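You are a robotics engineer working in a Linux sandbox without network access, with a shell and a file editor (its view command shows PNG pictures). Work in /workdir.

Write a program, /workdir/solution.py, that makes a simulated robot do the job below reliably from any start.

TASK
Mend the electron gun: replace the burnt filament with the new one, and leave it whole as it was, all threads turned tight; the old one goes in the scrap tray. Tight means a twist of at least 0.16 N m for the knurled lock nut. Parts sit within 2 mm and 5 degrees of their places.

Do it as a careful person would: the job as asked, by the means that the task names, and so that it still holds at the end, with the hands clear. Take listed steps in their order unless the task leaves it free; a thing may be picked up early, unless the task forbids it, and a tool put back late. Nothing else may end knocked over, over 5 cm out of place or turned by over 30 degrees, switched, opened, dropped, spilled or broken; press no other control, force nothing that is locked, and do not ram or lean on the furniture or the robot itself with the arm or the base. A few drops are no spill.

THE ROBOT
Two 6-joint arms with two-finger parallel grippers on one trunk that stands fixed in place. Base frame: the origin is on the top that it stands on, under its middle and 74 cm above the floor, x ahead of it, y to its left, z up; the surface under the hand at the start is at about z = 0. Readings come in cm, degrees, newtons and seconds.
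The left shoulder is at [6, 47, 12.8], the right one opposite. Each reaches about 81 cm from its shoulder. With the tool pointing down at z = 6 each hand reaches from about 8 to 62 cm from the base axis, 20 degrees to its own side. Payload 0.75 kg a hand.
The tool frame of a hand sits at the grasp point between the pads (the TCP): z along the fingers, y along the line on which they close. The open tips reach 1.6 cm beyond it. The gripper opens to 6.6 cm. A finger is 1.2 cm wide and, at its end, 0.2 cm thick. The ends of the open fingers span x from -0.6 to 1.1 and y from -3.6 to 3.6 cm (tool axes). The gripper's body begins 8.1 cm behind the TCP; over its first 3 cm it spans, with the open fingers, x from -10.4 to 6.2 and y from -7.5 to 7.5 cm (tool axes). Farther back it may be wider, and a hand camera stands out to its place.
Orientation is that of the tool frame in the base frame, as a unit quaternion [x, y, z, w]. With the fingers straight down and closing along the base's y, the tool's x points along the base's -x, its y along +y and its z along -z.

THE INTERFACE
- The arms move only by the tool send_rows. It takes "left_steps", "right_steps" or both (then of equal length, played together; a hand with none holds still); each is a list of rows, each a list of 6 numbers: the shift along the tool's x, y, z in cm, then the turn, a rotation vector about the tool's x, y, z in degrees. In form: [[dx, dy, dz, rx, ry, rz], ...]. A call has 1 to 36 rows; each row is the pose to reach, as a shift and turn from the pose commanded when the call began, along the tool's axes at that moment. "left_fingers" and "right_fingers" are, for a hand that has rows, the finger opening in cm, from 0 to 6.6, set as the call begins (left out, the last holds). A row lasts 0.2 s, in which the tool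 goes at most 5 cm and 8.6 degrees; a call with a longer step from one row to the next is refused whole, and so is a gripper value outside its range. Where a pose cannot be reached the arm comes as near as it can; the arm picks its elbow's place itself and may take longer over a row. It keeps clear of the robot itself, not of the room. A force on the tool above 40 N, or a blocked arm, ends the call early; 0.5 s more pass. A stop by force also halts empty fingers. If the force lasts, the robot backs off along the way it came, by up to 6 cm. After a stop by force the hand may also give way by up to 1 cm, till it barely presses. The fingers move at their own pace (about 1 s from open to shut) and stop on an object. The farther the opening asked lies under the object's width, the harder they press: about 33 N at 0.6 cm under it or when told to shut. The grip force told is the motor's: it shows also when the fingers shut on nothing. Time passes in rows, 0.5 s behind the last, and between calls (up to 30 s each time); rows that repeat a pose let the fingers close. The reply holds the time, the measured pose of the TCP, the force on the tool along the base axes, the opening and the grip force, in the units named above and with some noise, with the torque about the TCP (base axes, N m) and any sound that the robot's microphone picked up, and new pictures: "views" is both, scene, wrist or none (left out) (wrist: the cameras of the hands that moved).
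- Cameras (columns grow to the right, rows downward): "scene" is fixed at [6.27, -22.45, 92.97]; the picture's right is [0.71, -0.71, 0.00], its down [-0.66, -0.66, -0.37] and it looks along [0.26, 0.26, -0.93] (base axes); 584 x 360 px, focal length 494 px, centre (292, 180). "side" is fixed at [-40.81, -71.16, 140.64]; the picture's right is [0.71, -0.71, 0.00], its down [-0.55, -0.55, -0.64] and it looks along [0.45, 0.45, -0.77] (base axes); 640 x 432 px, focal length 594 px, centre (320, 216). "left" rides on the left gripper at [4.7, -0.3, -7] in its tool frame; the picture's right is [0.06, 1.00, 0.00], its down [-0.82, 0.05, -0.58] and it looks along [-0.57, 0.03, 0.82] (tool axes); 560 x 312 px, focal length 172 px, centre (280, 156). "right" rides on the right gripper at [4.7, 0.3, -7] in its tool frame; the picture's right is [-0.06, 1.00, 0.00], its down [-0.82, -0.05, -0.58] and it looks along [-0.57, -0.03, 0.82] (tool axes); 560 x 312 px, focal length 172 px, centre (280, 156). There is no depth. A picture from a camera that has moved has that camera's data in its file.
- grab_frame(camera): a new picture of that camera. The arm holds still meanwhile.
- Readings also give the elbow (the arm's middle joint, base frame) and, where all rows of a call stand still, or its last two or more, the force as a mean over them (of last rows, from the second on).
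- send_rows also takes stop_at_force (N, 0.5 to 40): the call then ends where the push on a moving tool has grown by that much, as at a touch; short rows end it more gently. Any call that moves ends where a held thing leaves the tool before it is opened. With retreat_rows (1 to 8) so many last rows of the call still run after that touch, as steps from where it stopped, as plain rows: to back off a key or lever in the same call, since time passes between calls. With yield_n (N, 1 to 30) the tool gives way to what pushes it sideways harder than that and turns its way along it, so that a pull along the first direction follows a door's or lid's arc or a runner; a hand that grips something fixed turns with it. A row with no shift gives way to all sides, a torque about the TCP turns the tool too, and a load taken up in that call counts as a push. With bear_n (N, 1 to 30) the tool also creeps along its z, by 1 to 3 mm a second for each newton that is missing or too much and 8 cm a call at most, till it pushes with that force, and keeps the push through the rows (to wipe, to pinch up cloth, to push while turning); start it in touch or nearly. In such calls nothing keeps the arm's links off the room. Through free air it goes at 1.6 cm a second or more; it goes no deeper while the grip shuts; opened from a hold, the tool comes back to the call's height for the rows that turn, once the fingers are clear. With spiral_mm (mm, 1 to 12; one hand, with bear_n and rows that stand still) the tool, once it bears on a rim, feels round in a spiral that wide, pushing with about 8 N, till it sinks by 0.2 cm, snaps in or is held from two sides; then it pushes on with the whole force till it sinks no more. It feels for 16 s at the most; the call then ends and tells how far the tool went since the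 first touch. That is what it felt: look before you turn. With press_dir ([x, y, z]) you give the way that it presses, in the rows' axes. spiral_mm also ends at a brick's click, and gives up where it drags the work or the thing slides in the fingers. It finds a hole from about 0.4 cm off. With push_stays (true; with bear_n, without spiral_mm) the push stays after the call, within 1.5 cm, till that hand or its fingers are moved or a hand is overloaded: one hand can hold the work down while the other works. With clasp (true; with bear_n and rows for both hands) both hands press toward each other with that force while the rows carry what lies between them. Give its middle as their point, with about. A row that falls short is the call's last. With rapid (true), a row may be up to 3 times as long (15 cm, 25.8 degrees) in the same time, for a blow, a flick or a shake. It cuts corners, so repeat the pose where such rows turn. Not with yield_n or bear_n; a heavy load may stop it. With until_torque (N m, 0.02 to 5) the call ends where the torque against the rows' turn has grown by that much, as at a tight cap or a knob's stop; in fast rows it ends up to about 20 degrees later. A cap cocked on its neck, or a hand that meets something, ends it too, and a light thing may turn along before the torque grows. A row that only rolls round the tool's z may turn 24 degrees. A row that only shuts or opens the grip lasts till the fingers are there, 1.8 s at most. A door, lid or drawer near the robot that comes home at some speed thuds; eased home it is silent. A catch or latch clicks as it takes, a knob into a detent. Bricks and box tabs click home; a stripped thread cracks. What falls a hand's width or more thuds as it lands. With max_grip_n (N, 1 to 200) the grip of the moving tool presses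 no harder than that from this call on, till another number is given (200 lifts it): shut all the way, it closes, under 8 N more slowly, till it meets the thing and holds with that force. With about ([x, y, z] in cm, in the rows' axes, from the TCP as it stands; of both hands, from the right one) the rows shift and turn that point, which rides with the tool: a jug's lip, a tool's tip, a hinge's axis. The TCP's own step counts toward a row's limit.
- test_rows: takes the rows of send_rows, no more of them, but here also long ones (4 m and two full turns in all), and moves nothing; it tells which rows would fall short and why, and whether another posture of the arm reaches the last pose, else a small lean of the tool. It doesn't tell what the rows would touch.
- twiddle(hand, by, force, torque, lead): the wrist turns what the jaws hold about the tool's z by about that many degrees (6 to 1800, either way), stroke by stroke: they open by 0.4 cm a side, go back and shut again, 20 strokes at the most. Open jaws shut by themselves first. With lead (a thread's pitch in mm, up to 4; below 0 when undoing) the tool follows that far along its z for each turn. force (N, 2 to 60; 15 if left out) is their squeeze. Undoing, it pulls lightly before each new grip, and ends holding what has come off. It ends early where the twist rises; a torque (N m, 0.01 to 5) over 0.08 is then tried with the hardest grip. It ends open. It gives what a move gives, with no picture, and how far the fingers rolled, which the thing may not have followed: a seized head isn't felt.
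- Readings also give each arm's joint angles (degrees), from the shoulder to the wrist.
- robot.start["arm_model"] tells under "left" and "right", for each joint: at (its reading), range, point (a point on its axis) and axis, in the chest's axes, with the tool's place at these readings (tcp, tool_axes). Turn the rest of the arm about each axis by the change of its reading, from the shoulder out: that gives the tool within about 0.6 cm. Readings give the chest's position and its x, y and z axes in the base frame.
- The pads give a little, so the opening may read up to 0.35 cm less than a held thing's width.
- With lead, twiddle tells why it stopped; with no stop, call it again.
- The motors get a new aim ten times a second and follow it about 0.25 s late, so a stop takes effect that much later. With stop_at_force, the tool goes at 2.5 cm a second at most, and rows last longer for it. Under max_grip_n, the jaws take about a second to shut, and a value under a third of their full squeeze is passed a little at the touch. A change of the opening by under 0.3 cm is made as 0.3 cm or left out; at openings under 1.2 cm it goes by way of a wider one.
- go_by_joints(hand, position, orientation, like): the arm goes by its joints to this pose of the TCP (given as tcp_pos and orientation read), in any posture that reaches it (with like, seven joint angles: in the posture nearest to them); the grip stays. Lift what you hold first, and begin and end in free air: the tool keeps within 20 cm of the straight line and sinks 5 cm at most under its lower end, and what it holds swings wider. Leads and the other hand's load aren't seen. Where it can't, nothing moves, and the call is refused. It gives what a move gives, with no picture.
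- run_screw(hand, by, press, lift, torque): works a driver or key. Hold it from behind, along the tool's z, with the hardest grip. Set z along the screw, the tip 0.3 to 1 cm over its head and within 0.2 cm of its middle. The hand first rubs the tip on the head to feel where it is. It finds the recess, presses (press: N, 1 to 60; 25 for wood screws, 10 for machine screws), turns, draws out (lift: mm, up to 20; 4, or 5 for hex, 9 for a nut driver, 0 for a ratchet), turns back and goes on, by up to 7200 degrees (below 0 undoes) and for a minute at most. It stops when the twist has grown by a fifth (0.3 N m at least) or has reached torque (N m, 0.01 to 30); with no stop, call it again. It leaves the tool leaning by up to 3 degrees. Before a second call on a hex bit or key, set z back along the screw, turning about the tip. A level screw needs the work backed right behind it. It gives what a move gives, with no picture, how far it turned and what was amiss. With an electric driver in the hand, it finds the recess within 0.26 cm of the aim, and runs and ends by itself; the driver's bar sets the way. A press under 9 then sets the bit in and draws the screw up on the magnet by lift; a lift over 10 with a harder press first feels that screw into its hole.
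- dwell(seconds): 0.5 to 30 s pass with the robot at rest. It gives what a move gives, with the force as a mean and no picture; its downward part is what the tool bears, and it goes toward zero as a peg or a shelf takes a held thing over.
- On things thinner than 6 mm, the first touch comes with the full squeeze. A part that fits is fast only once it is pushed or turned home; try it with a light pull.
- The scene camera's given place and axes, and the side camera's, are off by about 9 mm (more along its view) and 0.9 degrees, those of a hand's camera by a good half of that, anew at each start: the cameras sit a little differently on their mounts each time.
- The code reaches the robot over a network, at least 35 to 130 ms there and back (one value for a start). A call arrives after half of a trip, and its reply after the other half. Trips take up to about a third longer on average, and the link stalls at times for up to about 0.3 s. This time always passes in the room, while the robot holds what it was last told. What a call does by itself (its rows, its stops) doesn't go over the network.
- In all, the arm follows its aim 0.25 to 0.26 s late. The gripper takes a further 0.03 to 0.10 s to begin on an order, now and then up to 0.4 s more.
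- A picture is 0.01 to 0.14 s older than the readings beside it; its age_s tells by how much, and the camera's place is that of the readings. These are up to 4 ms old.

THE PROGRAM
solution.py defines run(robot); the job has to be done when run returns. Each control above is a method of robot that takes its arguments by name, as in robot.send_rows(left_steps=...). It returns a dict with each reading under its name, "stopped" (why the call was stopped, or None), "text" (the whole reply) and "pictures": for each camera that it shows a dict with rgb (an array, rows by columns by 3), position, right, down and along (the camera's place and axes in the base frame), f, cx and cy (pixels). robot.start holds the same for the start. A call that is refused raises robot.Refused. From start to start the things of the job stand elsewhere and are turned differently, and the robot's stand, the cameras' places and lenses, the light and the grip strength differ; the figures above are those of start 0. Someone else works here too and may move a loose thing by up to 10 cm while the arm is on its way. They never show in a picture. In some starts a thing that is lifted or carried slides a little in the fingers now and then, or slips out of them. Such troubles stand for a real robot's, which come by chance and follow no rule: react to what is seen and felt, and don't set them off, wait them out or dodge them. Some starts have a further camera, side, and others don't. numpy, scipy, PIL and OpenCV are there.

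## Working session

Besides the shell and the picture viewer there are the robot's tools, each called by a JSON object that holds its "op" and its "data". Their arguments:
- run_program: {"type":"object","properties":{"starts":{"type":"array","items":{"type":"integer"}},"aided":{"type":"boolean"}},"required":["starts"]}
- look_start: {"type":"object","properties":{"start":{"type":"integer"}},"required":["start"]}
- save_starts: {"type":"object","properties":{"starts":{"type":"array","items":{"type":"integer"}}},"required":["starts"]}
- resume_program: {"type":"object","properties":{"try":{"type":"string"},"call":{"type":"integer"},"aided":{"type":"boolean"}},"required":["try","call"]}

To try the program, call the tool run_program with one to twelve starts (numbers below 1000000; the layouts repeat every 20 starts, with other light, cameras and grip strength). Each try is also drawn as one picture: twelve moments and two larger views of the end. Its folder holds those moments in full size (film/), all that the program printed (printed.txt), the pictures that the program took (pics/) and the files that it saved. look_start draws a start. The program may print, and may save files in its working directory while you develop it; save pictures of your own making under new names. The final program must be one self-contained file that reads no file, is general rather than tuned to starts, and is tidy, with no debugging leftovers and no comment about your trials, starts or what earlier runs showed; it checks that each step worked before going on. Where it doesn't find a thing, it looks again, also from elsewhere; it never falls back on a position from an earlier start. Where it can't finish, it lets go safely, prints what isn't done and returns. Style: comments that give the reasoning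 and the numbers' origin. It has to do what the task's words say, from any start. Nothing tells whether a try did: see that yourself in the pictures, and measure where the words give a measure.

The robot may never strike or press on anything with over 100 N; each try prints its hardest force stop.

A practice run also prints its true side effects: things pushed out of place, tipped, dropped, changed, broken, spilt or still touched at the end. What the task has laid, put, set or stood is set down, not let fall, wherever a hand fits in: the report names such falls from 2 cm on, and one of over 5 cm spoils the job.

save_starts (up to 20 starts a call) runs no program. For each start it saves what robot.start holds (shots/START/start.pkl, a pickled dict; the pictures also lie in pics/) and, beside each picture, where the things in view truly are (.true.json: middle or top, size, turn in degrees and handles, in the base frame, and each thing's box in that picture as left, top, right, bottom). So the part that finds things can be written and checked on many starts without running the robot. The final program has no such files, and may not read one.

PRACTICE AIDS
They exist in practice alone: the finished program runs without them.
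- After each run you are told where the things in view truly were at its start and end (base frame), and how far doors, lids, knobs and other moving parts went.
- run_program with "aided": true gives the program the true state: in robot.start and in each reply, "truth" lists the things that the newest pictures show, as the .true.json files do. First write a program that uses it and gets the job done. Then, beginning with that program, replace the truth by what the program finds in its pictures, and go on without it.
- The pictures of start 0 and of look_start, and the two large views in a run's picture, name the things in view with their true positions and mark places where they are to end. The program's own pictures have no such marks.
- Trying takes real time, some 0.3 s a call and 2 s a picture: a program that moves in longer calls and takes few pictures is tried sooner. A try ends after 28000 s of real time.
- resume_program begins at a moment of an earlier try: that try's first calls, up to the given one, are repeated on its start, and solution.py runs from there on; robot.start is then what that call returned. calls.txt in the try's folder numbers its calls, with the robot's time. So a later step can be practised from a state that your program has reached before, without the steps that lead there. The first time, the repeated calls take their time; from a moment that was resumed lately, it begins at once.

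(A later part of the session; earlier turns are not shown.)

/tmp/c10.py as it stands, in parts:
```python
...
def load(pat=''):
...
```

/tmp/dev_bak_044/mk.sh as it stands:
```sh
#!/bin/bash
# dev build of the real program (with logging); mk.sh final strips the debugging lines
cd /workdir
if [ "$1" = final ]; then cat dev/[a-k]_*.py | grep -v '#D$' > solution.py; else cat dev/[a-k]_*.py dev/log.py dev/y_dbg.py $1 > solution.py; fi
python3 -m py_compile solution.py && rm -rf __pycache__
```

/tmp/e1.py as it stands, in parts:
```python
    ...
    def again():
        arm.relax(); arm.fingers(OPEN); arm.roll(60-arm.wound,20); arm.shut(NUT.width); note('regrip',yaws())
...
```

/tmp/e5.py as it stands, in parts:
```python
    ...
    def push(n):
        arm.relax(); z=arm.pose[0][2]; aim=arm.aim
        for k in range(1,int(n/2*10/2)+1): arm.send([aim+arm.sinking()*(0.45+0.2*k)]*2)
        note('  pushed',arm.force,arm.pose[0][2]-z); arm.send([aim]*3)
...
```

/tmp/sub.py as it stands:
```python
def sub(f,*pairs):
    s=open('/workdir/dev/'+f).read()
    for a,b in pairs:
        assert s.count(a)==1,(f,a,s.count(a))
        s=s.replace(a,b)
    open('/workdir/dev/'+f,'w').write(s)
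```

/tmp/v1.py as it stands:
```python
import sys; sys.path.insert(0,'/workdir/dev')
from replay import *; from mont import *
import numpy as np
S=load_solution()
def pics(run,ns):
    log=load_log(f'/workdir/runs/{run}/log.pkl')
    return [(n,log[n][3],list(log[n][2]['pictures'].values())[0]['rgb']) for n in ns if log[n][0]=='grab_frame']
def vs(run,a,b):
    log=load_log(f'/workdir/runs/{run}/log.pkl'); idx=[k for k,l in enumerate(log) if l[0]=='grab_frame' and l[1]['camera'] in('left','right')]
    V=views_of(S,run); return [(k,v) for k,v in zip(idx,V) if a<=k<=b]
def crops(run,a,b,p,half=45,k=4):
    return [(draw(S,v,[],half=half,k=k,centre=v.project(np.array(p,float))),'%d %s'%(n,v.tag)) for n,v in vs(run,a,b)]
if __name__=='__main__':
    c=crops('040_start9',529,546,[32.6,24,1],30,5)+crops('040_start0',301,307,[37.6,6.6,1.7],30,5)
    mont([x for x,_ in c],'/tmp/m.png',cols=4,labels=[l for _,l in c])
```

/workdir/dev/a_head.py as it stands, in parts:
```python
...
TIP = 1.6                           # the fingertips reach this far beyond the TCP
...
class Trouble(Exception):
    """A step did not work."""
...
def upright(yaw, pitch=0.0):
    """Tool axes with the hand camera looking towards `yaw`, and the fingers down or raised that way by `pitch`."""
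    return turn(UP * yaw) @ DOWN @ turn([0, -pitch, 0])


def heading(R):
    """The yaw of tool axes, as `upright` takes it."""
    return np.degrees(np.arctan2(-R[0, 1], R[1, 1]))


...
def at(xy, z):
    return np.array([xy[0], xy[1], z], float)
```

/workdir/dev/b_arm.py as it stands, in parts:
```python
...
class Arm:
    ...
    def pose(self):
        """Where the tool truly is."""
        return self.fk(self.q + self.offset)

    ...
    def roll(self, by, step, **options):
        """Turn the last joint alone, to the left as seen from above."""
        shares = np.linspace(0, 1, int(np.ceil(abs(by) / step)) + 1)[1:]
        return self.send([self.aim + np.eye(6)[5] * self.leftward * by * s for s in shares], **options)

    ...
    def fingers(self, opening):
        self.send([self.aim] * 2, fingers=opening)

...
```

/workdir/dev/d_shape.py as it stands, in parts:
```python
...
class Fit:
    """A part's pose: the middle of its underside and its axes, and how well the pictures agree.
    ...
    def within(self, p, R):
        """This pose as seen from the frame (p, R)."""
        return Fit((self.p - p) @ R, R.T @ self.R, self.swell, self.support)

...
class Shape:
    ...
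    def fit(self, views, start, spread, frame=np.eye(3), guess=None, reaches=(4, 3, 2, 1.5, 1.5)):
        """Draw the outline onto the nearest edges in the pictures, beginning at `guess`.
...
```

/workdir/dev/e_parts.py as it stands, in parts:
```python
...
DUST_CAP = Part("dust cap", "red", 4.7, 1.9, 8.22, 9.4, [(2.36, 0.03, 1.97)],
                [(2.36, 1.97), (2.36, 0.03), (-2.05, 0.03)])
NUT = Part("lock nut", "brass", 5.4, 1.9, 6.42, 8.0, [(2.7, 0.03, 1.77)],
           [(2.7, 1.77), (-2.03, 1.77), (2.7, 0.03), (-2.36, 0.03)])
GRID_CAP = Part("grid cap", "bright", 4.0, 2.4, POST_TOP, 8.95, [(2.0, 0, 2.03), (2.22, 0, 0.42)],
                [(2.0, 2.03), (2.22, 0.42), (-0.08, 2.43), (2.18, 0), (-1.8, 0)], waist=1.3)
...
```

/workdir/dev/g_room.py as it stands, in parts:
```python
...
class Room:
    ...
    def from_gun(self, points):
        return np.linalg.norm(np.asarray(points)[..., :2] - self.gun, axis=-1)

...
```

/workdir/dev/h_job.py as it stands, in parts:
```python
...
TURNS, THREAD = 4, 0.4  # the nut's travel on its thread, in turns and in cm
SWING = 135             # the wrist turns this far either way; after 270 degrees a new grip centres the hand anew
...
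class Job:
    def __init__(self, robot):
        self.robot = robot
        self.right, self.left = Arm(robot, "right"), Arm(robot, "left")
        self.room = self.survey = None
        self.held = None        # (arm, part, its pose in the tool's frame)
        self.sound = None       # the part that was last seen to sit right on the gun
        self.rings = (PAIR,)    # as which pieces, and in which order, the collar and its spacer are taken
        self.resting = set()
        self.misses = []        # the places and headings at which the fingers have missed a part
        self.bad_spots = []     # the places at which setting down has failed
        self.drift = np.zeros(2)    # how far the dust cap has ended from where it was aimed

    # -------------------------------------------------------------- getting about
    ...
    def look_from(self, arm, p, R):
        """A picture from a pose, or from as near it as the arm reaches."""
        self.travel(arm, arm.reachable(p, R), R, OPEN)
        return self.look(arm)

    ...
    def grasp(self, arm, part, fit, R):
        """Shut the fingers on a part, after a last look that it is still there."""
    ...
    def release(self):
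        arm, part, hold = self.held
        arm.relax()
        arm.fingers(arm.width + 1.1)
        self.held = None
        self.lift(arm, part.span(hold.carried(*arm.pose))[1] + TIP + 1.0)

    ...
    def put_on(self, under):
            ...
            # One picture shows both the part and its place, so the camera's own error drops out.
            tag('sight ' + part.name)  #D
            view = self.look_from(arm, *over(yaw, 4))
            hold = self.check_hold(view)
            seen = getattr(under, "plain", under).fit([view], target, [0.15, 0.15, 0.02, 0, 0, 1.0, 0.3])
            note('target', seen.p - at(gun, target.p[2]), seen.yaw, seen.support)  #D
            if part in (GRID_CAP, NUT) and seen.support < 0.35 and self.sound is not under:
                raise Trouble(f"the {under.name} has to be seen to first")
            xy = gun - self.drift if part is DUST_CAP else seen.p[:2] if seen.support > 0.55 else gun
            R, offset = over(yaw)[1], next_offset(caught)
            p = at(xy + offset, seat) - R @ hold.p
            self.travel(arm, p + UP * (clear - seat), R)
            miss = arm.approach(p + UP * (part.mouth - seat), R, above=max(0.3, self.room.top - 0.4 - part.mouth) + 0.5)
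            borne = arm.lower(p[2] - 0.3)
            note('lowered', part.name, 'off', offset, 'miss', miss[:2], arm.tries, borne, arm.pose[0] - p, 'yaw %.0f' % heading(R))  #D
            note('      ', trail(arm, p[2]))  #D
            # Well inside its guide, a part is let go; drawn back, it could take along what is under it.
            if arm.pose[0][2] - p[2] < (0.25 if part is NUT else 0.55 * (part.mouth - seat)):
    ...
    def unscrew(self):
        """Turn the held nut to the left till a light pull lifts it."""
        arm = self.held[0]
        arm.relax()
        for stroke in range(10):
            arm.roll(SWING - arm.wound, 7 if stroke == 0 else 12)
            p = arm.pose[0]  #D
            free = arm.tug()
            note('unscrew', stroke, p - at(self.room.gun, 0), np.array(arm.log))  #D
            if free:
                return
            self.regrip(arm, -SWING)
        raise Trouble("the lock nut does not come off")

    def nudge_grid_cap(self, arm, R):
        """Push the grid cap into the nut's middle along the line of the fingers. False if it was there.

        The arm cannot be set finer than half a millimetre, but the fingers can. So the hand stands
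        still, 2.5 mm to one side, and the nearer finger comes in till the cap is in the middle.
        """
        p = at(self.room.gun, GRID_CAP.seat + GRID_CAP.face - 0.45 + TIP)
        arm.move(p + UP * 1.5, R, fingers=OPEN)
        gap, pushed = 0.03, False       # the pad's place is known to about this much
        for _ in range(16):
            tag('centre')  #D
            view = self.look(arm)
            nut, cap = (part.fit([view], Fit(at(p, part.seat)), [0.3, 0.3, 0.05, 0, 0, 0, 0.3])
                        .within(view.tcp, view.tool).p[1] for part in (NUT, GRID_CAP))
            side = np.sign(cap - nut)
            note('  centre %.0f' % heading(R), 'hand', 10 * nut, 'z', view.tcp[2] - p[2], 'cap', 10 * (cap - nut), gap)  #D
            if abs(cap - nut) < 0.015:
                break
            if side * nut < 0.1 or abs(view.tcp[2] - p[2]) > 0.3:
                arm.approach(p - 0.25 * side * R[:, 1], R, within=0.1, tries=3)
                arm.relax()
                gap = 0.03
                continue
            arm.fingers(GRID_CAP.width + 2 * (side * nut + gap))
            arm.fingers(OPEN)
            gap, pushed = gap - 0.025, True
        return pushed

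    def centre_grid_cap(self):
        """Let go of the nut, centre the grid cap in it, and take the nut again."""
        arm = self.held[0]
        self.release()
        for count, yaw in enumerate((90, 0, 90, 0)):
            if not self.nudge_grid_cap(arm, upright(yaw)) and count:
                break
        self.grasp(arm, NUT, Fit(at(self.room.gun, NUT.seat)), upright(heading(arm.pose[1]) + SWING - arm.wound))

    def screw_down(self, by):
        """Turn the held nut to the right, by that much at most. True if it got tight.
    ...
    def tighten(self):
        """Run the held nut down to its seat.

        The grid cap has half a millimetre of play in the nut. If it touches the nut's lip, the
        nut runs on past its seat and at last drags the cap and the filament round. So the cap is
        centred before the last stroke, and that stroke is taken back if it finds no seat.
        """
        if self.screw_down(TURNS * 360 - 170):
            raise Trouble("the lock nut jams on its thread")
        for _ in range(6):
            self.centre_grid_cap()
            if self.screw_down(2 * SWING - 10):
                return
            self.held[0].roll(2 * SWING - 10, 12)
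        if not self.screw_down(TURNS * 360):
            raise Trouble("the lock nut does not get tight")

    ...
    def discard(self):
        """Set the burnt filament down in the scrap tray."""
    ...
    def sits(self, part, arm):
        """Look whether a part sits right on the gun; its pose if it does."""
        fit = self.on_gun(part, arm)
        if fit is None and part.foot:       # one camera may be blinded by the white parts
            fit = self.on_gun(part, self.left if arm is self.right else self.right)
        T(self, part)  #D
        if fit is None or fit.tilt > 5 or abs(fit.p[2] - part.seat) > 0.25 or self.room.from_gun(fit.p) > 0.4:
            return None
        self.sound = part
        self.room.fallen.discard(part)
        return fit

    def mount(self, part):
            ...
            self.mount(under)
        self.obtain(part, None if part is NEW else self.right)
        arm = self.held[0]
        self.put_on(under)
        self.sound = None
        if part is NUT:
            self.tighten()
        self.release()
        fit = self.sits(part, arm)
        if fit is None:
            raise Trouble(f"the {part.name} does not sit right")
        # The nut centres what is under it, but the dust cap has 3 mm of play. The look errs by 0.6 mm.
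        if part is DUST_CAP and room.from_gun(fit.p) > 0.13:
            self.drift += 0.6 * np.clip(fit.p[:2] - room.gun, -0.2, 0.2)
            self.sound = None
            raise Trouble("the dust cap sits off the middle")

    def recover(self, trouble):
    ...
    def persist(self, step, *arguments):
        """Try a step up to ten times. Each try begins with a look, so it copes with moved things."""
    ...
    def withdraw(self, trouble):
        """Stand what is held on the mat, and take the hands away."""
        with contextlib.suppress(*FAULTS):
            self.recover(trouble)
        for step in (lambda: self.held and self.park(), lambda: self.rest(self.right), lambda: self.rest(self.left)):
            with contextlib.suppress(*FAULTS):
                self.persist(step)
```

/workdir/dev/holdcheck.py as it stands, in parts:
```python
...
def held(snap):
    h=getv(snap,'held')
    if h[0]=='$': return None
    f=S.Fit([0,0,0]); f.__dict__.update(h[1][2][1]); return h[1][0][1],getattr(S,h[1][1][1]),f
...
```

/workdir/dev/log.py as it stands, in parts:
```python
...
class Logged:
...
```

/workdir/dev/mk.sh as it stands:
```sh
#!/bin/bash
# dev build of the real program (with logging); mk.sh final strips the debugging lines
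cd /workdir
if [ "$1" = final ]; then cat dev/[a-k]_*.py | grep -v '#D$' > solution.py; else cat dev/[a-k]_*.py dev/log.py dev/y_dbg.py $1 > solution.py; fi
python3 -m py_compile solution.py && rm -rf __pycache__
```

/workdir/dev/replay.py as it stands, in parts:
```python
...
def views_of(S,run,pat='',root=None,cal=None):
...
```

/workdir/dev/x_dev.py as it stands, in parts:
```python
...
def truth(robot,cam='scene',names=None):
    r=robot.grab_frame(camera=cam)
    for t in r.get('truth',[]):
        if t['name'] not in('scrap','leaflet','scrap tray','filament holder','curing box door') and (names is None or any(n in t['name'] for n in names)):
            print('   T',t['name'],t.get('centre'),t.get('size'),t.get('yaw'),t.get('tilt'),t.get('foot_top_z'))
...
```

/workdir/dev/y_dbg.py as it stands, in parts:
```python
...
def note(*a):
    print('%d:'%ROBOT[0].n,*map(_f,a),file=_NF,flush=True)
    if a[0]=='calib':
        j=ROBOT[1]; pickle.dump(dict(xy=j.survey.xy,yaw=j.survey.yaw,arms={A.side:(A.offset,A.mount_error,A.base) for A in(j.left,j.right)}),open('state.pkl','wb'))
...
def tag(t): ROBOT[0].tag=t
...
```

```bash
cd /workdir; cp -r dev /tmp/dev_bak_045; cat > /tmp/ed2.py <<'EOF'
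import sys; sys.path.insert(0,'/tmp')
from sub import sub
sub('h_job.py',
('''        self.drift = np.zeros(2)    # how far the dust cap has ended from where it was aimed
''',''),
('''            xy = gun - self.drift if part is DUST_CAP else seen.p[:2] if seen.support > 0.55 else gun
''','''            xy = seen.p[:2] if seen.support > 0.55 and part is not DUST_CAP else gun
'''),
('''    def nudge_grid_cap(self, arm, R):
        """Push the grid cap into the nut's middle along the line of the fingers. False if it was there.
''','''    def nudge(self, arm, part, R, within):
        """Push a cap to the nut's middle along the line of the fingers. False if it was there.
'''),
('''GRID_CAP.seat + GRID_CAP.face - 0.45 + TIP)
        arm.move''','''part.seat + part.face - 0.45 + TIP)
        arm.move'''),
('''            nut, cap = (part.fit([view], Fit(at(p, part.seat)), [0.3, 0.3, 0.05, 0, 0, 0, 0.3])
                        .within(view.tcp, view.tool).p[1] for part in (NUT, GRID_CAP))
''','''            nut, cap = (seen.fit([view], Fit(at(p, seen.seat)), [0.3, 0.3, 0.05, 0, 0, 0, 0.3])
                        .within(view.tcp, view.tool).p[1] for seen in (NUT, part))
'''),
('''            if abs(cap - nut) < 0.015:''','''            if abs(cap - nut) < within:'''),
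('''            arm.fingers(GRID_CAP.width + 2''','''            arm.fingers(part.width + 2'''),
('''    def centre_grid_cap(self):
        """Let go of the nut, centre the grid cap in it, and take the nut again."""
        arm = self.held[0]
        self.release()
        for count, yaw in enumerate((90, 0, 90, 0)):
            if not self.nudge_grid_cap(arm, upright(yaw)) and count:
                break
        self.grasp(arm, NUT, Fit(at(self.room.gun, NUT.seat)), upright(heading(arm.pose[1]) + SWING - arm.wound))
''','''    def centre(self, arm, part, within):
        """Centre a cap on the nut, along two lines in turn, till one of them needs no more push."""
        for count, yaw in enumerate((90, 0, 90, 0)):
            if not self.nudge(arm, part, upright(yaw), within) and count:
                break
'''),
('''        if self.screw_down(TURNS * 360 - 170):
            raise Trouble("the lock nut jams on its thread")
        for _ in range(6):
            self.centre_grid_cap()
            if self.screw_down(2 * SWING - 10):
                return
            self.held[0].roll(2 * SWING - 10, 12)
''','''        arm = self.held[0]
        if self.screw_down(TURNS * 360 - 170):
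            raise Trouble("the lock nut jams on its thread")
        for _ in range(6):
            self.release()
            self.centre(arm, GRID_CAP, 0.015)
            self.grasp(arm, NUT, Fit(at(self.room.gun, NUT.seat)), upright(heading(arm.pose[1]) + SWING - arm.wound))
            if self.screw_down(2 * SWING - 10):
                return
            arm.roll(2 * SWING - 10, 12)
'''),
('''        """Look whether a part sits right on the gun; its pose if it does."""''','''        """Look whether a part sits right on the gun. Till the nut centres them, those under it have some play."""'''),
('''        if fit is None or fit.tilt > 5 or abs(fit.p[2] - part.seat) > 0.25 or self.room.from_gun(fit.p) > 0.4:
            return None
        self.sound = part
        self.room.fallen.discard(part)
        return fit
''','''        play = 0.2 if part is DUST_CAP else 0.4
        if fit is None or fit.tilt > 5 or abs(fit.p[2] - part.seat) > 0.25 or self.room.from_gun(fit.p) > play:
            return False
        self.sound = part
        self.room.fallen.discard(part)
        return True
'''),
('''        fit = self.sits(part, arm)
        if fit is None:
            raise Trouble(f"the {part.name} does not sit right")
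        # The nut centres what is under it, but the dust cap has 3 mm of play. The look errs by 0.6 mm.
        if part is DUST_CAP and room.from_gun(fit.p) > 0.13:
            self.drift += 0.6 * np.clip(fit.p[:2] - room.gun, -0.2, 0.2)
            self.sound = None
            raise Trouble("the dust cap sits off the middle")
''','''        if part is DUST_CAP:
            self.centre(arm, part, 0.04)        # it has 3 mm of play, which is more than it may be off
        if not self.sits(part, arm):
            raise Trouble(f"the {part.name} does not sit right")
'''))
EOF
python3 /tmp/ed2.py
cat > /tmp/e14.py <<'EOF'
def run(robot):
    robot=Logged(robot); job=Job(robot); job.persist(job.calibrate); arm=job.right
    def meas(w):
        out=[]
        for yaw in (0,90,-90):
            p=at(job.room.gun,DUST_CAP.seat+DUST_CAP.face+1.05+TIP)
            tag('meas'); v=job.look_from(arm,p,upright(yaw))
            n,c=(P.fit([v],Fit(at(p,P.seat)),[0.3,0.3,0.05,0,0,0,0.3]) for P in (NUT,DUST_CAP))
            out+=[10*(c.p-n.p)@v.tool[:,1],'(%.2f %.2f)'%(n.support,c.support)]
        note('RESULT',w,*out,[t['centre'] for t in robot.truth.values() if t['name']=='dust cap'])
    meas('first')
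    for k in range(2):
        job.persist(job.remove,DUST_CAP); job.sound=None
        job.persist(job.mount,DUST_CAP); meas(k)
    job.withdraw(None)
EOF
dev/mk.sh /tmp/e14.py
```

```text
(no output)
```

{"op": "run_program", "data": {"starts": [100,101,102,103,104,105,106,107,108,109,110,111], "aided": true}}

```text
start 100: the program ran to its end; ended at 582 s after 317 calls; force stops 0; side effects: none; picture: runs/046_start100/film.png
truly, at the start (base frame, cm): new filament middle [31.5, -6.7, 1.5], turned -143.0 degrees; dust cap middle [23.0, -0.5, 9.3], turned -90.0 degrees; knurled lock nut middle [23.0, -0.5, 7.3], turned -90.0 degrees; scrap top [36.1, 7.0, 0.4], turned -90.0 degrees; filament holder middle [24.0, 13.5, 0.8], turned -91.0 degrees; scrap tray middle [36.1, 7.0, 1.3], turned -90.0 degrees; leaflet middle [55.2, -6.0, 13.3], turned -88.0 degrees
truly, at the end (base frame, cm): new filament middle [31.5, -6.7, 1.5], turned -143.0 degrees; dust cap middle [23.0, -0.5, 9.3], turned -102.0 degrees; knurled lock nut middle [23.0, -0.5, 7.3], turned -90.0 degrees; scrap top [36.1, 7.0, 0.4], turned -90.0 degrees; filament holder middle [24.0, 13.5, 0.8], turned -91.0 degrees; scrap tray middle [36.1, 7.0, 1.3], turned -90.0 degrees; curing box door middle [45.7, 73.9, 25.2], turned to 0.0 degrees (shut 0.0, open 110.0); curing box middle [35.1, 77.0, 24.5], turned 90.0 degrees
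truly, parts that move: curing box door turns from 0 (shut) to 110 (open) degrees: 0 at the start, 0 to 0 on the way, 0 at the end

start 101: the program ran to its end; ended at 612 s after 329 calls; force stops 0; side effects: none; picture: runs/046_start101/film.png
truly, at the start (base frame, cm): new filament middle [32.3, -2.4, 1.5], turned -5.0 degrees; dust cap middle [23.0, -0.5, 9.3], turned -90.0 degrees; knurled lock nut middle [23.0, -0.5, 7.3], turned -90.0 degrees; scrap top [36.0, 22.6, 0.4], turned -84.0 degrees; filament holder middle [23.1, 17.3, 0.8], turned -82.0 degrees; scrap tray middle [36.0, 22.6, 1.3], turned -84.0 degrees; leaflet middle [53.5, -10.6, 13.3], turned -84.0 degrees
truly, at the end (base frame, cm): new filament middle [32.3, -2.4, 1.5], turned -5.0 degrees; dust cap middle [23.0, -0.5, 9.3], turned -88.0 degrees; knurled lock nut middle [23.0, -0.5, 7.3], turned -90.0 degrees; scrap top [36.0, 22.6, 0.4], turned -84.0 degrees; filament holder middle [23.1, 17.3, 0.8], turned -82.0 degrees; scrap tray middle [36.0, 22.6, 1.3], turned -84.0 degrees; curing box door middle [45.7, 73.9, 25.2], turned to 0.0 degrees (shut 0.0, open 110.0); curing box middle [35.1, 77.0, 24.5], turned 90.0 degrees; leaflet middle [53.5, -10.6, 13.3], turned -84.0 degrees
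truly, parts that move: curing box door turns from 0 (shut) to 110 (open) degrees: 0 at the start, 0 to 0 on the way, 0 at the end

start 102: the program ran to its end; ended at 534 s after 296 calls; force stops 0; side effects: none; picture: runs/046_start102/film.png
truly, at the start (base frame, cm): new filament middle [9.1, 3.9, 1.5], turned 164.0 degrees; dust cap middle [18.0, -0.5, 9.3], turned -90.0 degrees; knurled lock nut middle [18.0, -0.5, 7.3], turned -90.0 degrees; scrap top [31.4, 17.1, 0.4], turned -76.0 degrees; leaflet middle [41.1, -12.7, 13.3], turned -91.0 degrees; scrap tray middle [31.4, 17.1, 1.3], turned -76.0 degrees; filament holder middle [19.7, 18.4, 0.8], turned -114.0 degrees; leaflet middle [72.6, 9.5, 13.3], turned 90.0 degrees
truly, at the end (base frame, cm): new filament middle [9.1, 3.9, 1.5], turned 164.0 degrees; dust cap middle [18.0, -0.5, 9.3], turned -82.0 degrees; knurled lock nut middle [18.0, -0.5, 7.3], turned -90.0 degrees; scrap top [31.4, 17.1, 0.4], turned -76.0 degrees; filament holder middle [19.7, 18.4, 0.8], turned -114.0 degrees; scrap tray middle [31.4, 17.1, 1.3], turned -76.0 degrees; leaflet middle [41.1, -12.7, 13.3], turned -91.0 degrees; curing box middle [30.1, 77.0, 24.5], turned 90.0 degrees

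start 103: the program ran to its end; ended at 583 s after 322 calls; force stops 0; side effects: none; picture: runs/046_start103/film.png
truly, at the start (base frame, cm): new filament middle [15.7, -0.7, 1.3], turned 89.0 degrees; dust cap middle [23.0, -0.5, 9.3], turned -90.0 degrees; knurled lock nut middle [23.0, -0.5, 7.3], turned -90.0 degrees; scrap top [35.0, 17.4, 0.4], turned -90.0 degrees; filament holder middle [25.3, 17.7, 0.8], turned -109.0 degrees; scrap tray middle [35.0, 17.4, 1.3], turned -90.0 degrees; leaflet middle [53.5, 2.8, 13.3], turned -96.0 degrees
truly, at the end (base frame, cm): new filament middle [15.7, -0.7, 1.3], turned 89.0 degrees; dust cap middle [23.0, -0.5, 9.3], turned -89.0 degrees; knurled lock nut middle [23.0, -0.5, 7.3], turned -90.0 degrees; scrap top [35.0, 17.4, 0.4], turned -90.0 degrees; filament holder middle [25.3, 17.7, 0.8], turned -109.0 degrees; scrap tray middle [35.0, 17.4, 1.3], turned -90.0 degrees; curing box door middle [45.7, 73.9, 25.2], turned to 0.0 degrees (shut 0.0, open 110.0); curing box middle [35.1, 77.0, 24.5], turned 90.0 degrees
truly, parts that move: curing box door turns from 0 (shut) to 110 (open) degrees: 0 at the start, 0 to 0 on the way, 0 at the end

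start 104: the program ran to its end; ended at 610 s after 329 calls; force stops 0; side effects: none; picture: runs/046_start104/film.png
truly, at the start (base frame, cm): new filament middle [26.8, 3.9, 1.5], turned 146.0 degrees; dust cap middle [18.0, -0.5, 9.3], turned -90.0 degrees; knurled lock nut middle [18.0, -0.5, 7.3], turned -90.0 degrees; scrap top [36.4, 17.1, 0.4], turned -108.0 degrees; leaflet middle [46.3, -14.1, 13.3], turned -82.0 degrees; scrap tray middle [36.4, 17.1, 1.3], turned -108.0 degrees; filament holder middle [21.2, 16.7, 0.8], turned -91.0 degrees; leaflet middle [72.6, 9.5, 13.3], turned 90.0 degrees
truly, at the end (base frame, cm): new filament middle [26.8, 3.9, 1.5], turned 146.0 degrees; dust cap middle [18.1, -0.5, 9.3], turned -103.0 degrees; knurled lock nut middle [18.0, -0.5, 7.3], turned -90.0 degrees; scrap top [36.4, 17.1, 0.4], turned -108.0 degrees; filament holder middle [21.2, 16.7, 0.8], turned -91.0 degrees; scrap tray middle [36.4, 17.1, 1.3], turned -108.0 degrees; leaflet middle [46.3, -14.1, 13.3], turned -82.0 degrees

start 105: the program ran to its end; ended at 628 s after 342 calls; force stops 0; side effects: none; picture: runs/046_start105/film.png
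truly, at the start (base frame, cm): new filament middle [17.3, -5.2, 1.5], turned -43.0 degrees; dust cap middle [23.0, 4.5, 9.3], turned -90.0 degrees; knurled lock nut middle [23.0, 4.5, 7.3], turned -90.0 degrees; scrap top [12.8, 21.0, 0.4], turned -95.0 degrees; leaflet middle [45.4, 12.3, 13.3], turned -72.0 degrees; filament holder middle [24.5, 21.1, 0.8], turned -102.0 degrees; scrap tray middle [12.8, 21.0, 1.3], turned -95.0 degrees
truly, at the end (base frame, cm): new filament middle [17.3, -5.2, 1.5], turned -43.0 degrees; dust cap middle [23.0, 4.5, 9.3], turned -86.0 degrees; knurled lock nut middle [23.0, 4.5, 7.3], turned -90.0 degrees; scrap top [12.8, 21.0, 0.4], turned -95.0 degrees; filament holder middle [24.5, 21.1, 0.8], turned -102.0 degrees; scrap tray middle [12.8, 21.0, 1.3], turned -95.0 degrees; leaflet middle [45.4, 12.3, 13.3], turned -72.0 degrees

start 106: the program ran to its end; ended at 613 s after 324 calls; force stops 0; side effects: none; picture: runs/046_start106/film.png
truly, at the start (base frame, cm): new filament middle [27.1, -3.3, 2.5], turned -25.0 degrees; dust cap middle [23.0, -0.5, 9.3], turned -90.0 degrees; knurled lock nut middle [23.0, -0.5, 7.3], turned -90.0 degrees; scrap top [31.8, 16.3, 0.4], turned -85.0 degrees; scrap tray middle [31.8, 16.3, 1.3], turned -85.0 degrees; filament holder middle [21.8, 19.6, 0.8], turned -95.0 degrees; leaflet middle [53.7, 8.4, 13.3], turned -88.0 degrees
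truly, at the end (base frame, cm): new filament middle [27.1, -3.3, 2.5], turned -25.0 degrees; dust cap middle [23.0, -0.5, 9.3], turned -93.0 degrees; knurled lock nut middle [23.0, -0.5, 7.3], turned -90.0 degrees; scrap top [31.8, 16.3, 0.4], turned -85.0 degrees; filament holder middle [21.8, 19.6, 0.8], turned -95.0 degrees; scrap tray middle [31.8, 16.3, 1.3], turned -85.0 degrees

start 107: the program ran to its end; ended at 667 s after 355 calls; force stops 0; side effects: none; picture: runs/046_start107/film.png
truly, at the start (base frame, cm): new filament middle [20.4, 8.1, 1.5], turned -45.0 degrees; dust cap middle [23.0, -0.5, 9.3], turned -90.0 degrees; knurled lock nut middle [23.0, -0.5, 7.3], turned -90.0 degrees; scrap top [36.0, 12.2, 0.4], turned -84.0 degrees; scrap tray middle [36.0, 12.2, 1.3], turned -84.0 degrees; filament holder middle [23.3, 16.6, 0.8], turned -122.0 degrees; leaflet middle [54.2, 4.1, 13.3], turned -87.0 degrees
truly, at the end (base frame, cm): new filament middle [20.4, 8.1, 1.5], turned -45.0 degrees; dust cap middle [23.0, -0.5, 9.3], turned -91.0 degrees; knurled lock nut middle [23.0, -0.5, 7.3], turned -90.0 degrees; scrap top [36.0, 12.2, 0.4], turned -84.0 degrees; filament holder middle [23.3, 16.6, 0.8], turned -122.0 degrees; scrap tray middle [36.0, 12.2, 1.3], turned -84.0 degrees; curing box door middle [45.7, 73.9, 25.2], turned to 0.0 degrees (shut 0.0, open 110.0); curing box middle [35.1, 77.0, 24.5], turned 90.0 degrees
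truly, parts that move: curing box door turns from 0 (shut) to 110 (open) degrees: 0 at the start, 0 to 0 on the way, 0 at the end

start 108: the program ran to its end; ended at 589 s after 326 calls; force stops 0; side effects: none; picture: runs/046_start108/film.png
truly, at the start (base frame, cm): new filament middle [25.3, -5.2, 1.5], turned -163.0 degrees; dust cap middle [23.0, 4.5, 9.3], turned -90.0 degrees; knurled lock nut middle [23.0, 4.5, 7.3], turned -90.0 degrees; scrap top [33.5, 21.1, 0.4], turned 88.0 degrees; scrap tray middle [33.5, 21.1, 1.3], turned 88.0 degrees; leaflet middle [52.4, 2.5, 13.3], turned -91.0 degrees; filament holder middle [15.2, 13.4, 0.8], turned -105.0 degrees
truly, at the end (base frame, cm): new filament middle [25.3, -5.2, 1.5], turned -163.0 degrees; dust cap middle [22.9, 4.5, 9.3], turned -90.0 degrees; knurled lock nut middle [23.0, 4.5, 7.3], turned -90.0 degrees; scrap top [33.5, 21.1, 0.4], turned 88.0 degrees; scrap tray middle [33.5, 21.1, 1.3], turned 88.0 degrees; filament holder middle [15.2, 13.4, 0.8], turned -105.0 degrees

start 109: the program ran to its end; ended at 772 s after 416 calls; force stops 0; side effects: none; picture: runs/046_start109/film.png
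truly, at the start (base frame, cm): new filament middle [11.2, 12.9, 1.3], turned -180.0 degrees; dust cap middle [23.0, -0.5, 9.3], turned -90.0 degrees; knurled lock nut middle [23.0, -0.5, 7.3], turned -90.0 degrees; scrap top [34.8, 15.8, 0.4], turned 77.0 degrees; scrap tray middle [34.8, 15.8, 1.3], turned 77.0 degrees; filament holder middle [23.1, 20.7, 0.8], turned -106.0 degrees; leaflet middle [53.2, -2.8, 13.3], turned -92.0 degrees
truly, at the end (base frame, cm): new filament middle [11.2, 12.9, 1.3], turned -180.0 degrees; dust cap middle [23.0, -0.5, 9.3], turned -98.0 degrees; knurled lock nut middle [23.0, -0.5, 7.3], turned -90.0 degrees; scrap top [34.8, 15.8, 0.4], turned 77.0 degrees; filament holder middle [23.1, 20.7, 0.8], turned -106.0 degrees; scrap tray middle [34.8, 15.8, 1.3], turned 77.0 degrees; curing box door middle [45.7, 73.9, 25.2], turned to 0.0 degrees (shut 0.0, open 110.0); curing box middle [35.1, 77.0, 24.5], turned 90.0 degrees
truly, parts that move: curing box door turns from 0 (shut) to 110 (open) degrees: 0 at the start, 0 to 0 on the way, 0 at the end

start 110: the program ran to its end; ended at 556 s after 295 calls; force stops 0; side effects: none; picture: runs/046_start110/film.png
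truly, at the start (base frame, cm): new filament middle [20.3, -0.1, 2.5], turned 96.0 degrees; dust cap middle [23.0, 4.5, 9.3], turned -90.0 degrees; knurled lock nut middle [23.0, 4.5, 7.3], turned -90.0 degrees; scrap top [32.2, 20.9, 0.4], turned -125.0 degrees; scrap tray middle [32.2, 20.9, 1.3], turned -125.0 degrees; filament holder middle [19.3, 22.8, 0.8], turned -88.0 degrees; leaflet middle [55.1, 10.7, 13.3], turned -86.0 degrees
truly, at the end (base frame, cm): new filament middle [20.3, -0.1, 2.5], turned 96.0 degrees; dust cap middle [23.0, 4.5, 9.3], turned -92.0 degrees; knurled lock nut middle [23.0, 4.5, 7.3], turned -90.0 degrees; scrap top [32.2, 20.9, 0.4], turned -125.0 degrees; filament holder middle [19.3, 22.8, 0.8], turned -88.0 degrees; scrap tray middle [32.2, 20.9, 1.3], turned -125.0 degrees

start 111: the program ran to its end; ended at 583 s after 321 calls; force stops 0; side effects: none; picture: runs/046_start111/film.png
truly, at the start (base frame, cm): new filament middle [15.7, 14.2, 1.5], turned 75.0 degrees; dust cap middle [23.0, -0.5, 9.3], turned -90.0 degrees; knurled lock nut middle [23.0, -0.5, 7.3], turned -90.0 degrees; scrap top [37.0, 20.2, 0.4], turned -67.0 degrees; scrap tray middle [37.0, 20.2, 1.3], turned -67.0 degrees; leaflet middle [55.5, 1.2, 13.3], turned -87.0 degrees; filament holder middle [25.5, 15.1, 0.8], turned -88.0 degrees
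truly, at the end (base frame, cm): new filament middle [15.7, 14.2, 1.5], turned 75.0 degrees; dust cap middle [23.0, -0.5, 9.3], turned -90.0 degrees; knurled lock nut middle [23.0, -0.5, 7.3], turned -90.0 degrees; scrap top [37.0, 20.2, 0.4], turned -67.0 degrees; filament holder middle [25.5, 15.1, 0.8], turned -88.0 degrees; scrap tray middle [37.0, 20.2, 1.3], turned -67.0 degrees; curing box door middle [45.7, 73.9, 25.2], turned to 0.0 degrees (shut 0.0, open 110.0); curing box middle [35.1, 77.0, 24.5], turned 90.0 degrees
truly, parts that move: curing box door turns from 0 (shut) to 110 (open) degrees: 0 at the start, 0 to 0 on the way, 0 at the end
```

```bash
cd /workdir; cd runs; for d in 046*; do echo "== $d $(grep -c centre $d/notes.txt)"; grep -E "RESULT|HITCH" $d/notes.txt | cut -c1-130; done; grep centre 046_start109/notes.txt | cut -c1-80
```

```text
== 046_start100 11
98: RESULT first -1.89 (0.37 0.90) -0.21 (0.35 0.67) 0.06 (0.46 0.80) [[23.0, -0.7, 9.3]]
210: RESULT 0 0.51 (0.42 0.89) -0.49 (0.39 0.92) 0.47 (0.36 0.83) [[23.0, -0.4, 9.3]]
313: RESULT 1 -0.13 (0.45 0.89) -0.15 (0.45 0.84) 0.50 (0.36 0.88) [[23.0, -0.5, 9.3]]
== 046_start101 14
102: RESULT first -2.76 (0.42 0.90) -0.16 (0.41 0.77) -0.22 (0.50 0.32) [[23.0, -0.8, 9.3]]
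207: RESULT 0 0.54 (0.39 0.87) 0.52 (0.39 0.88) -0.63 (0.38 0.84) [[22.9, -0.4, 9.3]]
325: RESULT 1 0.10 (0.41 0.88) -0.35 (0.39 0.89) 0.54 (0.39 0.89) [[23.0, -0.5, 9.3]]
== 046_start102 8
100: RESULT first -2.53 (0.42 0.86) 0.19 (0.44 0.82) 0.10 (0.44 0.77) [[18.0, -0.8, 9.3]]
193: RESULT 0 -0.25 (0.47 0.86) -0.02 (0.49 0.90) 0.44 (0.35 0.79) [[18.0, -0.5, 9.3]]
293: RESULT 1 -0.38 (0.46 0.76) -0.31 (0.47 0.84) 0.60 (0.37 0.85) [[18.0, -0.5, 9.3]]
== 046_start103 12
100: RESULT first -1.61 (0.46 0.85) -0.34 (0.50 0.72) 0.82 (0.42 0.89) [[23.1, -0.7, 9.3]]
211: RESULT 0 0.04 (0.41 0.87) -0.22 (0.39 0.89) 0.28 (0.34 0.90) [[23.0, -0.5, 9.3]]
318: RESULT 1 -0.39 (0.42 0.96) -0.36 (0.40 0.93) 0.59 (0.35 0.94) [[23.0, -0.5, 9.3]]
== 046_start104 19
101: RESULT first 0.11 (0.46 0.85) 0.33 (0.38 0.92) 0.09 (0.37 0.91) [[18.0, -0.5, 9.3]]
223: RESULT 0 -0.00 (0.41 0.81) -0.20 (0.41 0.90) 0.37 (0.38 0.84) [[18.0, -0.5, 9.3]]
325: RESULT 1 -0.03 (0.43 0.84) -0.24 (0.45 0.84) 0.71 (0.35 0.88) [[18.1, -0.5, 9.3]]
== 046_start105 18
93: RESULT first -0.63 (0.42 0.86) -0.17 (0.44 0.97) -0.12 (0.31 0.90) [[23.0, 4.4, 9.3]]
206: RESULT 0 0.07 (0.45 0.89) -0.05 (0.41 0.92) 0.12 (0.32 0.92) [[23.0, 4.5, 9.3]]
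338: RESULT 1 -0.18 (0.45 0.87) 0.21 (0.42 0.92) -0.54 (0.24 0.83) [[23.0, 4.5, 9.3]]
== 046_start106 15
98: RESULT first 2.11 (0.50 0.85) -0.81 (0.42 0.93) 0.57 (0.37 0.84) [[23.1, -0.3, 9.3]]
207: RESULT 0 -0.07 (0.40 0.89) 0.32 (0.42 0.88) -0.40 (0.38 0.85) [[23.0, -0.5, 9.3]]
320: RESULT 1 0.26 (0.41 0.89) -0.49 (0.39 0.85) 0.35 (0.35 0.90) [[23.0, -0.5, 9.3]]
== 046_start107 24
98: RESULT first -2.22 (0.46 0.85) -0.33 (0.47 0.89) 0.00 (0.51 0.87) [[23.0, -0.7, 9.3]]
229: RESULT 0 0.25 (0.42 0.90) -0.20 (0.43 0.85) 0.34 (0.33 0.88) [[23.0, -0.5, 9.3]]
351: RESULT 1 0.01 (0.42 0.88) -0.28 (0.45 0.83) 0.46 (0.37 0.86) [[23.0, -0.5, 9.3]]
== 046_start108 17
97: RESULT first 1.73 (0.39 0.88) -0.61 (0.41 0.85) 1.02 (0.46 0.85) [[23.1, 4.7, 9.3]]
196: RESULT 0 -0.07 (0.45 0.88) 0.12 (0.39 0.95) 0.27 (0.40 0.84) [[23.0, 4.5, 9.3]]
322: RESULT 1 0.00 (0.44 0.87) 0.69 (0.43 0.89) -0.13 (0.42 0.92) [[22.9, 4.5, 9.3]]
== 046_start109 30
97: RESULT first 2.06 (0.47 0.77) -0.23 (0.49 0.81) 0.50 (0.37 0.87) [[23.1, -0.3, 9.3]]
219: RESULT 0 -0.12 (0.42 0.79) -0.12 (0.47 0.79) 0.60 (0.34 0.79) [[23.0, -0.5, 9.3]]
412: RESULT 1 0.06 (0.42 0.81) -0.34 (0.45 0.77) 0.32 (0.34 0.87) [[23.0, -0.5, 9.3]]
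== 046_start110 7
98: RESULT first -2.43 (0.33 0.91) -0.31 (0.40 0.85) 0.52 (0.44 0.30) [[23.0, 4.3, 9.3]]
202: RESULT 0 0.44 (0.41 0.86) 0.18 (0.41 0.93) -0.24 (0.36 0.86) [[22.9, 4.6, 9.3]]
292: RESULT 1 -0.10 (0.41 0.91) -0.10 (0.43 0.85) 0.22 (0.38 0.86) [[23.0, 4.5, 9.3]]
== 046_start111 13
100: RESULT first -2.51 (0.46 0.87) -0.14 (0.44 0.75) 0.25 (0.40 0.92) [[23.0, -0.7, 9.3]]
205: RESULT 0 0.15 (0.40 0.94) 0.31 (0.39 0.93) 0.06 (0.35 0.91) [[23.0, -0.5, 9.3]]
317: RESULT 1 -0.08 (0.40 0.82) -0.10 (0.37 0.96) 0.19 (0.32 0.89) [[23.0, -0.5, 9.3]]
199:   centre 90 hand 2.08 z 1.25 cap -2.12 0.03
204:   centre 90 hand -1.12 z 0.06 cap -1.96 0.03
207:   centre 90 hand -1.09 z 0.13 cap -0.24 0.00
209:   centre -0 hand 1.01 z 1.47 cap -0.19 0.03
324:   centre 90 hand 3.11 z 1.51 cap -1.36 0.03
327:   centre 90 hand -1.18 z 0.13 cap -1.47 0.03
330:   centre 90 hand 0.31 z 0.17 cap -1.00 0.00
334:   centre 90 hand -1.83 z -0.05 cap -0.81 0.03
337:   centre 90 hand -2.23 z 0.01 cap -0.06 0.00
339:   centre -0 hand 0.81 z 1.42 cap -0.68 0.03
342:   centre -0 hand -0.93 z 0.08 cap -0.84 0.03
347:   centre -0 hand -2.55 z 0.23 cap -0.85 0.03
350:   centre -0 hand -2.46 z 0.31 cap 0.24 0.00
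352:   centre 90 hand 2.66 z 1.60 cap -0.79 0.03
355:   centre 90 hand -0.47 z -0.09 cap -0.82 0.03
358:   centre 90 hand -0.79 z 0.19 cap -0.92 0.03
361:   centre 90 hand -1.19 z -0.12 cap -0.69 0.03
364:   centre 90 hand -0.13 z -0.07 cap -0.85 0.00
367:   centre 90 hand -1.57 z -0.06 cap -0.81 0.03
370:   centre 90 hand -0.51 z -0.03 cap -1.02 0.00
375:   centre 90 hand -0.53 z 0.02 cap -0.73 0.03
378:   centre 90 hand -1.58 z -0.09 cap -0.80 0.03
381:   centre 90 hand -0.81 z -0.07 cap -0.90 0.00
384:   centre 90 hand -1.09 z 0.04 cap -0.88 0.03
387:   centre 90 hand -0.52 z 0.13 cap -0.88 0.00
390:   centre 90 hand -0.40 z 0.08 cap -0.89 0.03
393:   centre 90 hand -2.40 z 0.01 cap -0.65 0.03
396:   centre 90 hand -1.74 z 0.05 cap -0.71 0.00
399:   centre 90 hand -2.29 z 0.10 cap -0.13 -0.02
401:   centre -0 hand 0.69 z 1.71 cap 0.22 0.03
```

```bash
cd /workdir; cat dev/replay.py; cat > /tmp/n1.py <<'EOF'
import sys; sys.path.insert(0,'/tmp')
from v1 import *
for run in sys.argv[1:]:
    st=pickle.load(open(f'/workdir/runs/{run}/state.pkl','rb')); out=[]
    for v in views_of(S,run,'centre'):
        p=S.at(st['xy'],0); n=S.NUT.fit([v],S.Fit(S.at(p,S.NUT.seat)),[0.3,0.3,0.05,0,0,0,0.3])
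        out.append('%.0f:%.1f/%.1f/%.1f'%(S.heading(v.tool),10*(S.at(p,v.tcp[2])-v.tcp)@v.tool[:,1],10*n.within(v.tcp,v.tool).p[1],10*(n.p-S.at(p,n.p[2]))@v.tool[:,1]))
    print(run,*out)
EOF
timeout 300 python3 /tmp/n1.py 046_start109 046_start107 045_start105 045_start107
```

```text
import sys,glob,types; sys.path.insert(0,'/workdir/dev')
from log import *
def load_solution(extra=''):
    m=types.ModuleType('sol'); src=''.join(open(f).read() for f in sorted(glob.glob('/workdir/dev/[a-k]_*.py')))
    exec(compile(src+extra,'sol','exec'),m.__dict__); m.np.set_printoptions(suppress=True,linewidth=200,precision=2); return m
class Fake:
    def __init__(s,start): s.start=start
def views_of(S,run,pat='',root=None,cal=None):
    import re
    log=load_log(f'/workdir/runs/{run}/log.pkl'); st=pickle.load(open(f'/workdir/runs/{cal or run}/state.pkl','rb'))
    start=pickle.load(open('/workdir/runs/'+(root or st.get('root',run))+'/log.pkl','rb'))[2]
    arms={s:S.Arm(Fake(start),s) for s in('left','right')}
    if 'offset' in st: arms['right'].offset=st['offset']; arms['right'].mount_error=st['mount_error']
    for s,(o,m,*b) in st.get('arms',{}).items(): arms[s].offset=o; arms[s].mount_error=m; arms[s].base=b[0] if b else arms[s].base
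    out=[]
    for n,kw,rep,t in log:
        for a in arms.values():
            if a.side+'_tcp_pos' in rep and a.side+'_joint angles' in rep: a.take(rep)
        if n=='grab_frame' and kw['camera'] in arms and re.search(pat,t):
            v=S.HandView(rep['pictures'][kw['camera']],arms[kw['camera']]); v.tag=t; v.truth=rep.get('truth'); out.append(v)
    return out
def draw(S,v,items,half=65,k=4,centre=None):
    import cv2,numpy as np
    c=(v.project(items[0][1].p+S.UP) if centre is None else np.array(centre)).round().astype(int)
    M=np.array([[k,0,-k*(c[0]-half)],[0,k,-k*(c[1]-half)]],float)
    im=cv2.warpAffine(np.clip(v.rgb,0,255).astype("u1"),M,(2*half*k,2*half*k),flags=cv2.INTER_CUBIC)
    for (shape,fit),col in zip(items,[(0,255,0),(255,0,255),(0,128,255),(255,255,0)]*9):
        P=shape.outline(v,fit)[1] if hasattr(shape,'outline') else v.project(fit.place(shape))
        for p in P: cv2.circle(im,tuple((((p-c+half)*k)*16).round().astype(int).tolist()),14,col,-1,cv2.LINE_AA,4)
    return im
046_start109 90:1.5/2.1/0.1 90:-1.3/-1.1/-0.2 90:-1.4/-1.1/0.0 -0:0.8/1.0/0.0 90:2.3/3.1/0.3 90:-1.9/-1.1/0.0 90:-0.8/0.3/0.2 90:-2.4/-1.8/0.1 90:-2.7/-2.2/0.0 0:0.3/0.8/0.3 0:-1.4/-0.9/0.2 -0:-2.7/-2.5/0.3 0:-2.6/-2.5/0.2 90:1.9/2.7/0.0 90:-0.9/-0.4/0.2 90:-1.6/-0.8/0.3 90:-1.4/-1.2/0.2 90:-0.6/-0.1/0.2 90:-1.9/-1.6/-0.1 90:-1.1/-0.5/0.0 90:-0.9/-0.6/0.0 90:-1.9/-1.6/0.1 90:-1.4/-0.8/0.2 90:-1.6/-1.1/0.2 90:-1.1/-0.5/0.1 90:-1.1/-0.4/0.2 90:-2.5/-2.3/0.1 90:-2.0/-1.7/0.1 90:-2.4/-2.3/0.0 0:0.5/0.7/0.1
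046_start107 90:0.5/0.4/-0.1 -0:1.3/1.7/0.0 -0:-2.5/-2.4/0.1 -0:-3.9/-3.9/0.3 -0:2.9/3.0/0.0 -0:2.3/2.5/0.2 -0:2.6/2.5/-0.1 90:1.4/1.5/-0.2 90:2.1/1.9/-0.2 90:2.9/2.7/-0.4 90:-2.8/-3.1/-0.2 90:-2.2/-2.4/-0.2 90:-2.3/-2.4/-0.2 0:-1.2/-1.5/0.1 90:-0.6/-0.4/0.0 90:2.2/2.0/-0.3 90:2.5/2.5/-0.2 1:1.7/1.8/-0.3 -0:-2.3/-2.1/-0.0 -0:-1.8/-1.3/0.2 0:-2.7/-2.3/0.2 -0:2.2/2.7/0.3 0:1.8/1.8/-0.0 90:0.5/0.5/-0.1
045_start105 90:-1.9/-1.0/0.5 90:-1.9/-1.4/0.4 90:-1.7/-1.0/0.4 90:-1.9/-1.6/0.3 90:-1.6/-1.0/0.4 90:-3.2/-2.5/0.6 90:-3.1/-2.5/0.6 90:-3.0/-2.3/0.6 90:-3.0/-2.6/0.4 0:1.3/2.0/0.5 -0:1.7/1.9/0.4 -0:2.3/2.8/0.6 -0:1.6/1.8/0.4 -0:2.9/3.2/0.3 -0:2.4/2.7/0.4 90:1.1/2.0/0.6
045_start107 90:0.2/-0.0/-0.5 90:-3.0/-3.1/-0.4 90:-2.9/-3.2/-0.2 90:-2.0/-2.1/-0.3 90:-2.6/-2.9/-0.4 1:-0.5/-0.5/-0.3 -0:-1.4/-1.5/-0.2 -0:-2.0/-2.1/-0.1 0:1.8/1.5/-0.2 0:0.2/-0.1/-0.1 0:2.9/2.5/-0.3 0:2.2/1.9/-0.1 0:1.5/1.1/-0.1 0:1.5/1.1/-0.0 -0:-1.0/-0.7/-0.0 -0:-3.6/-4.1/-0.4 -0:-4.3/-4.4/0.1 90:-0.5/-0.5/-0.4
```

```bash
cd /workdir; cat > /tmp/ed3.py <<'EOF'
import sys; sys.path.insert(0,'/tmp')
from sub import sub
sub('h_job.py',
('''still, 2.5 mm to one side''','''still, 3 mm to one side'''),
('''p - 0.25 * side * R[:, 1]''','''p - 0.3 * side * R[:, 1]'''),
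('''            nut, cap = (seen.fit([view], Fit(at(p, seen.seat)), [0.3, 0.3, 0.05, 0, 0, 0, 0.3])
                        .within(view.tcp, view.tool).p[1] for seen in (NUT, part))
''','''            tips = view.tcp + TIP * view.tool[:, 2]
            nut, cap = ((seen.fit([view], Fit(at(p, seen.seat)), [0.3, 0.3, 0.05, 0, 0, 0, 0.3]).p - tips) @ R[:, 1]
                        for seen in (NUT, part))
'''))
EOF
python3 /tmp/ed3.py; dev/mk.sh; rm -f runs/046*/log.pkl runs/046*/snap.pkl
```

```text
(no output)
```

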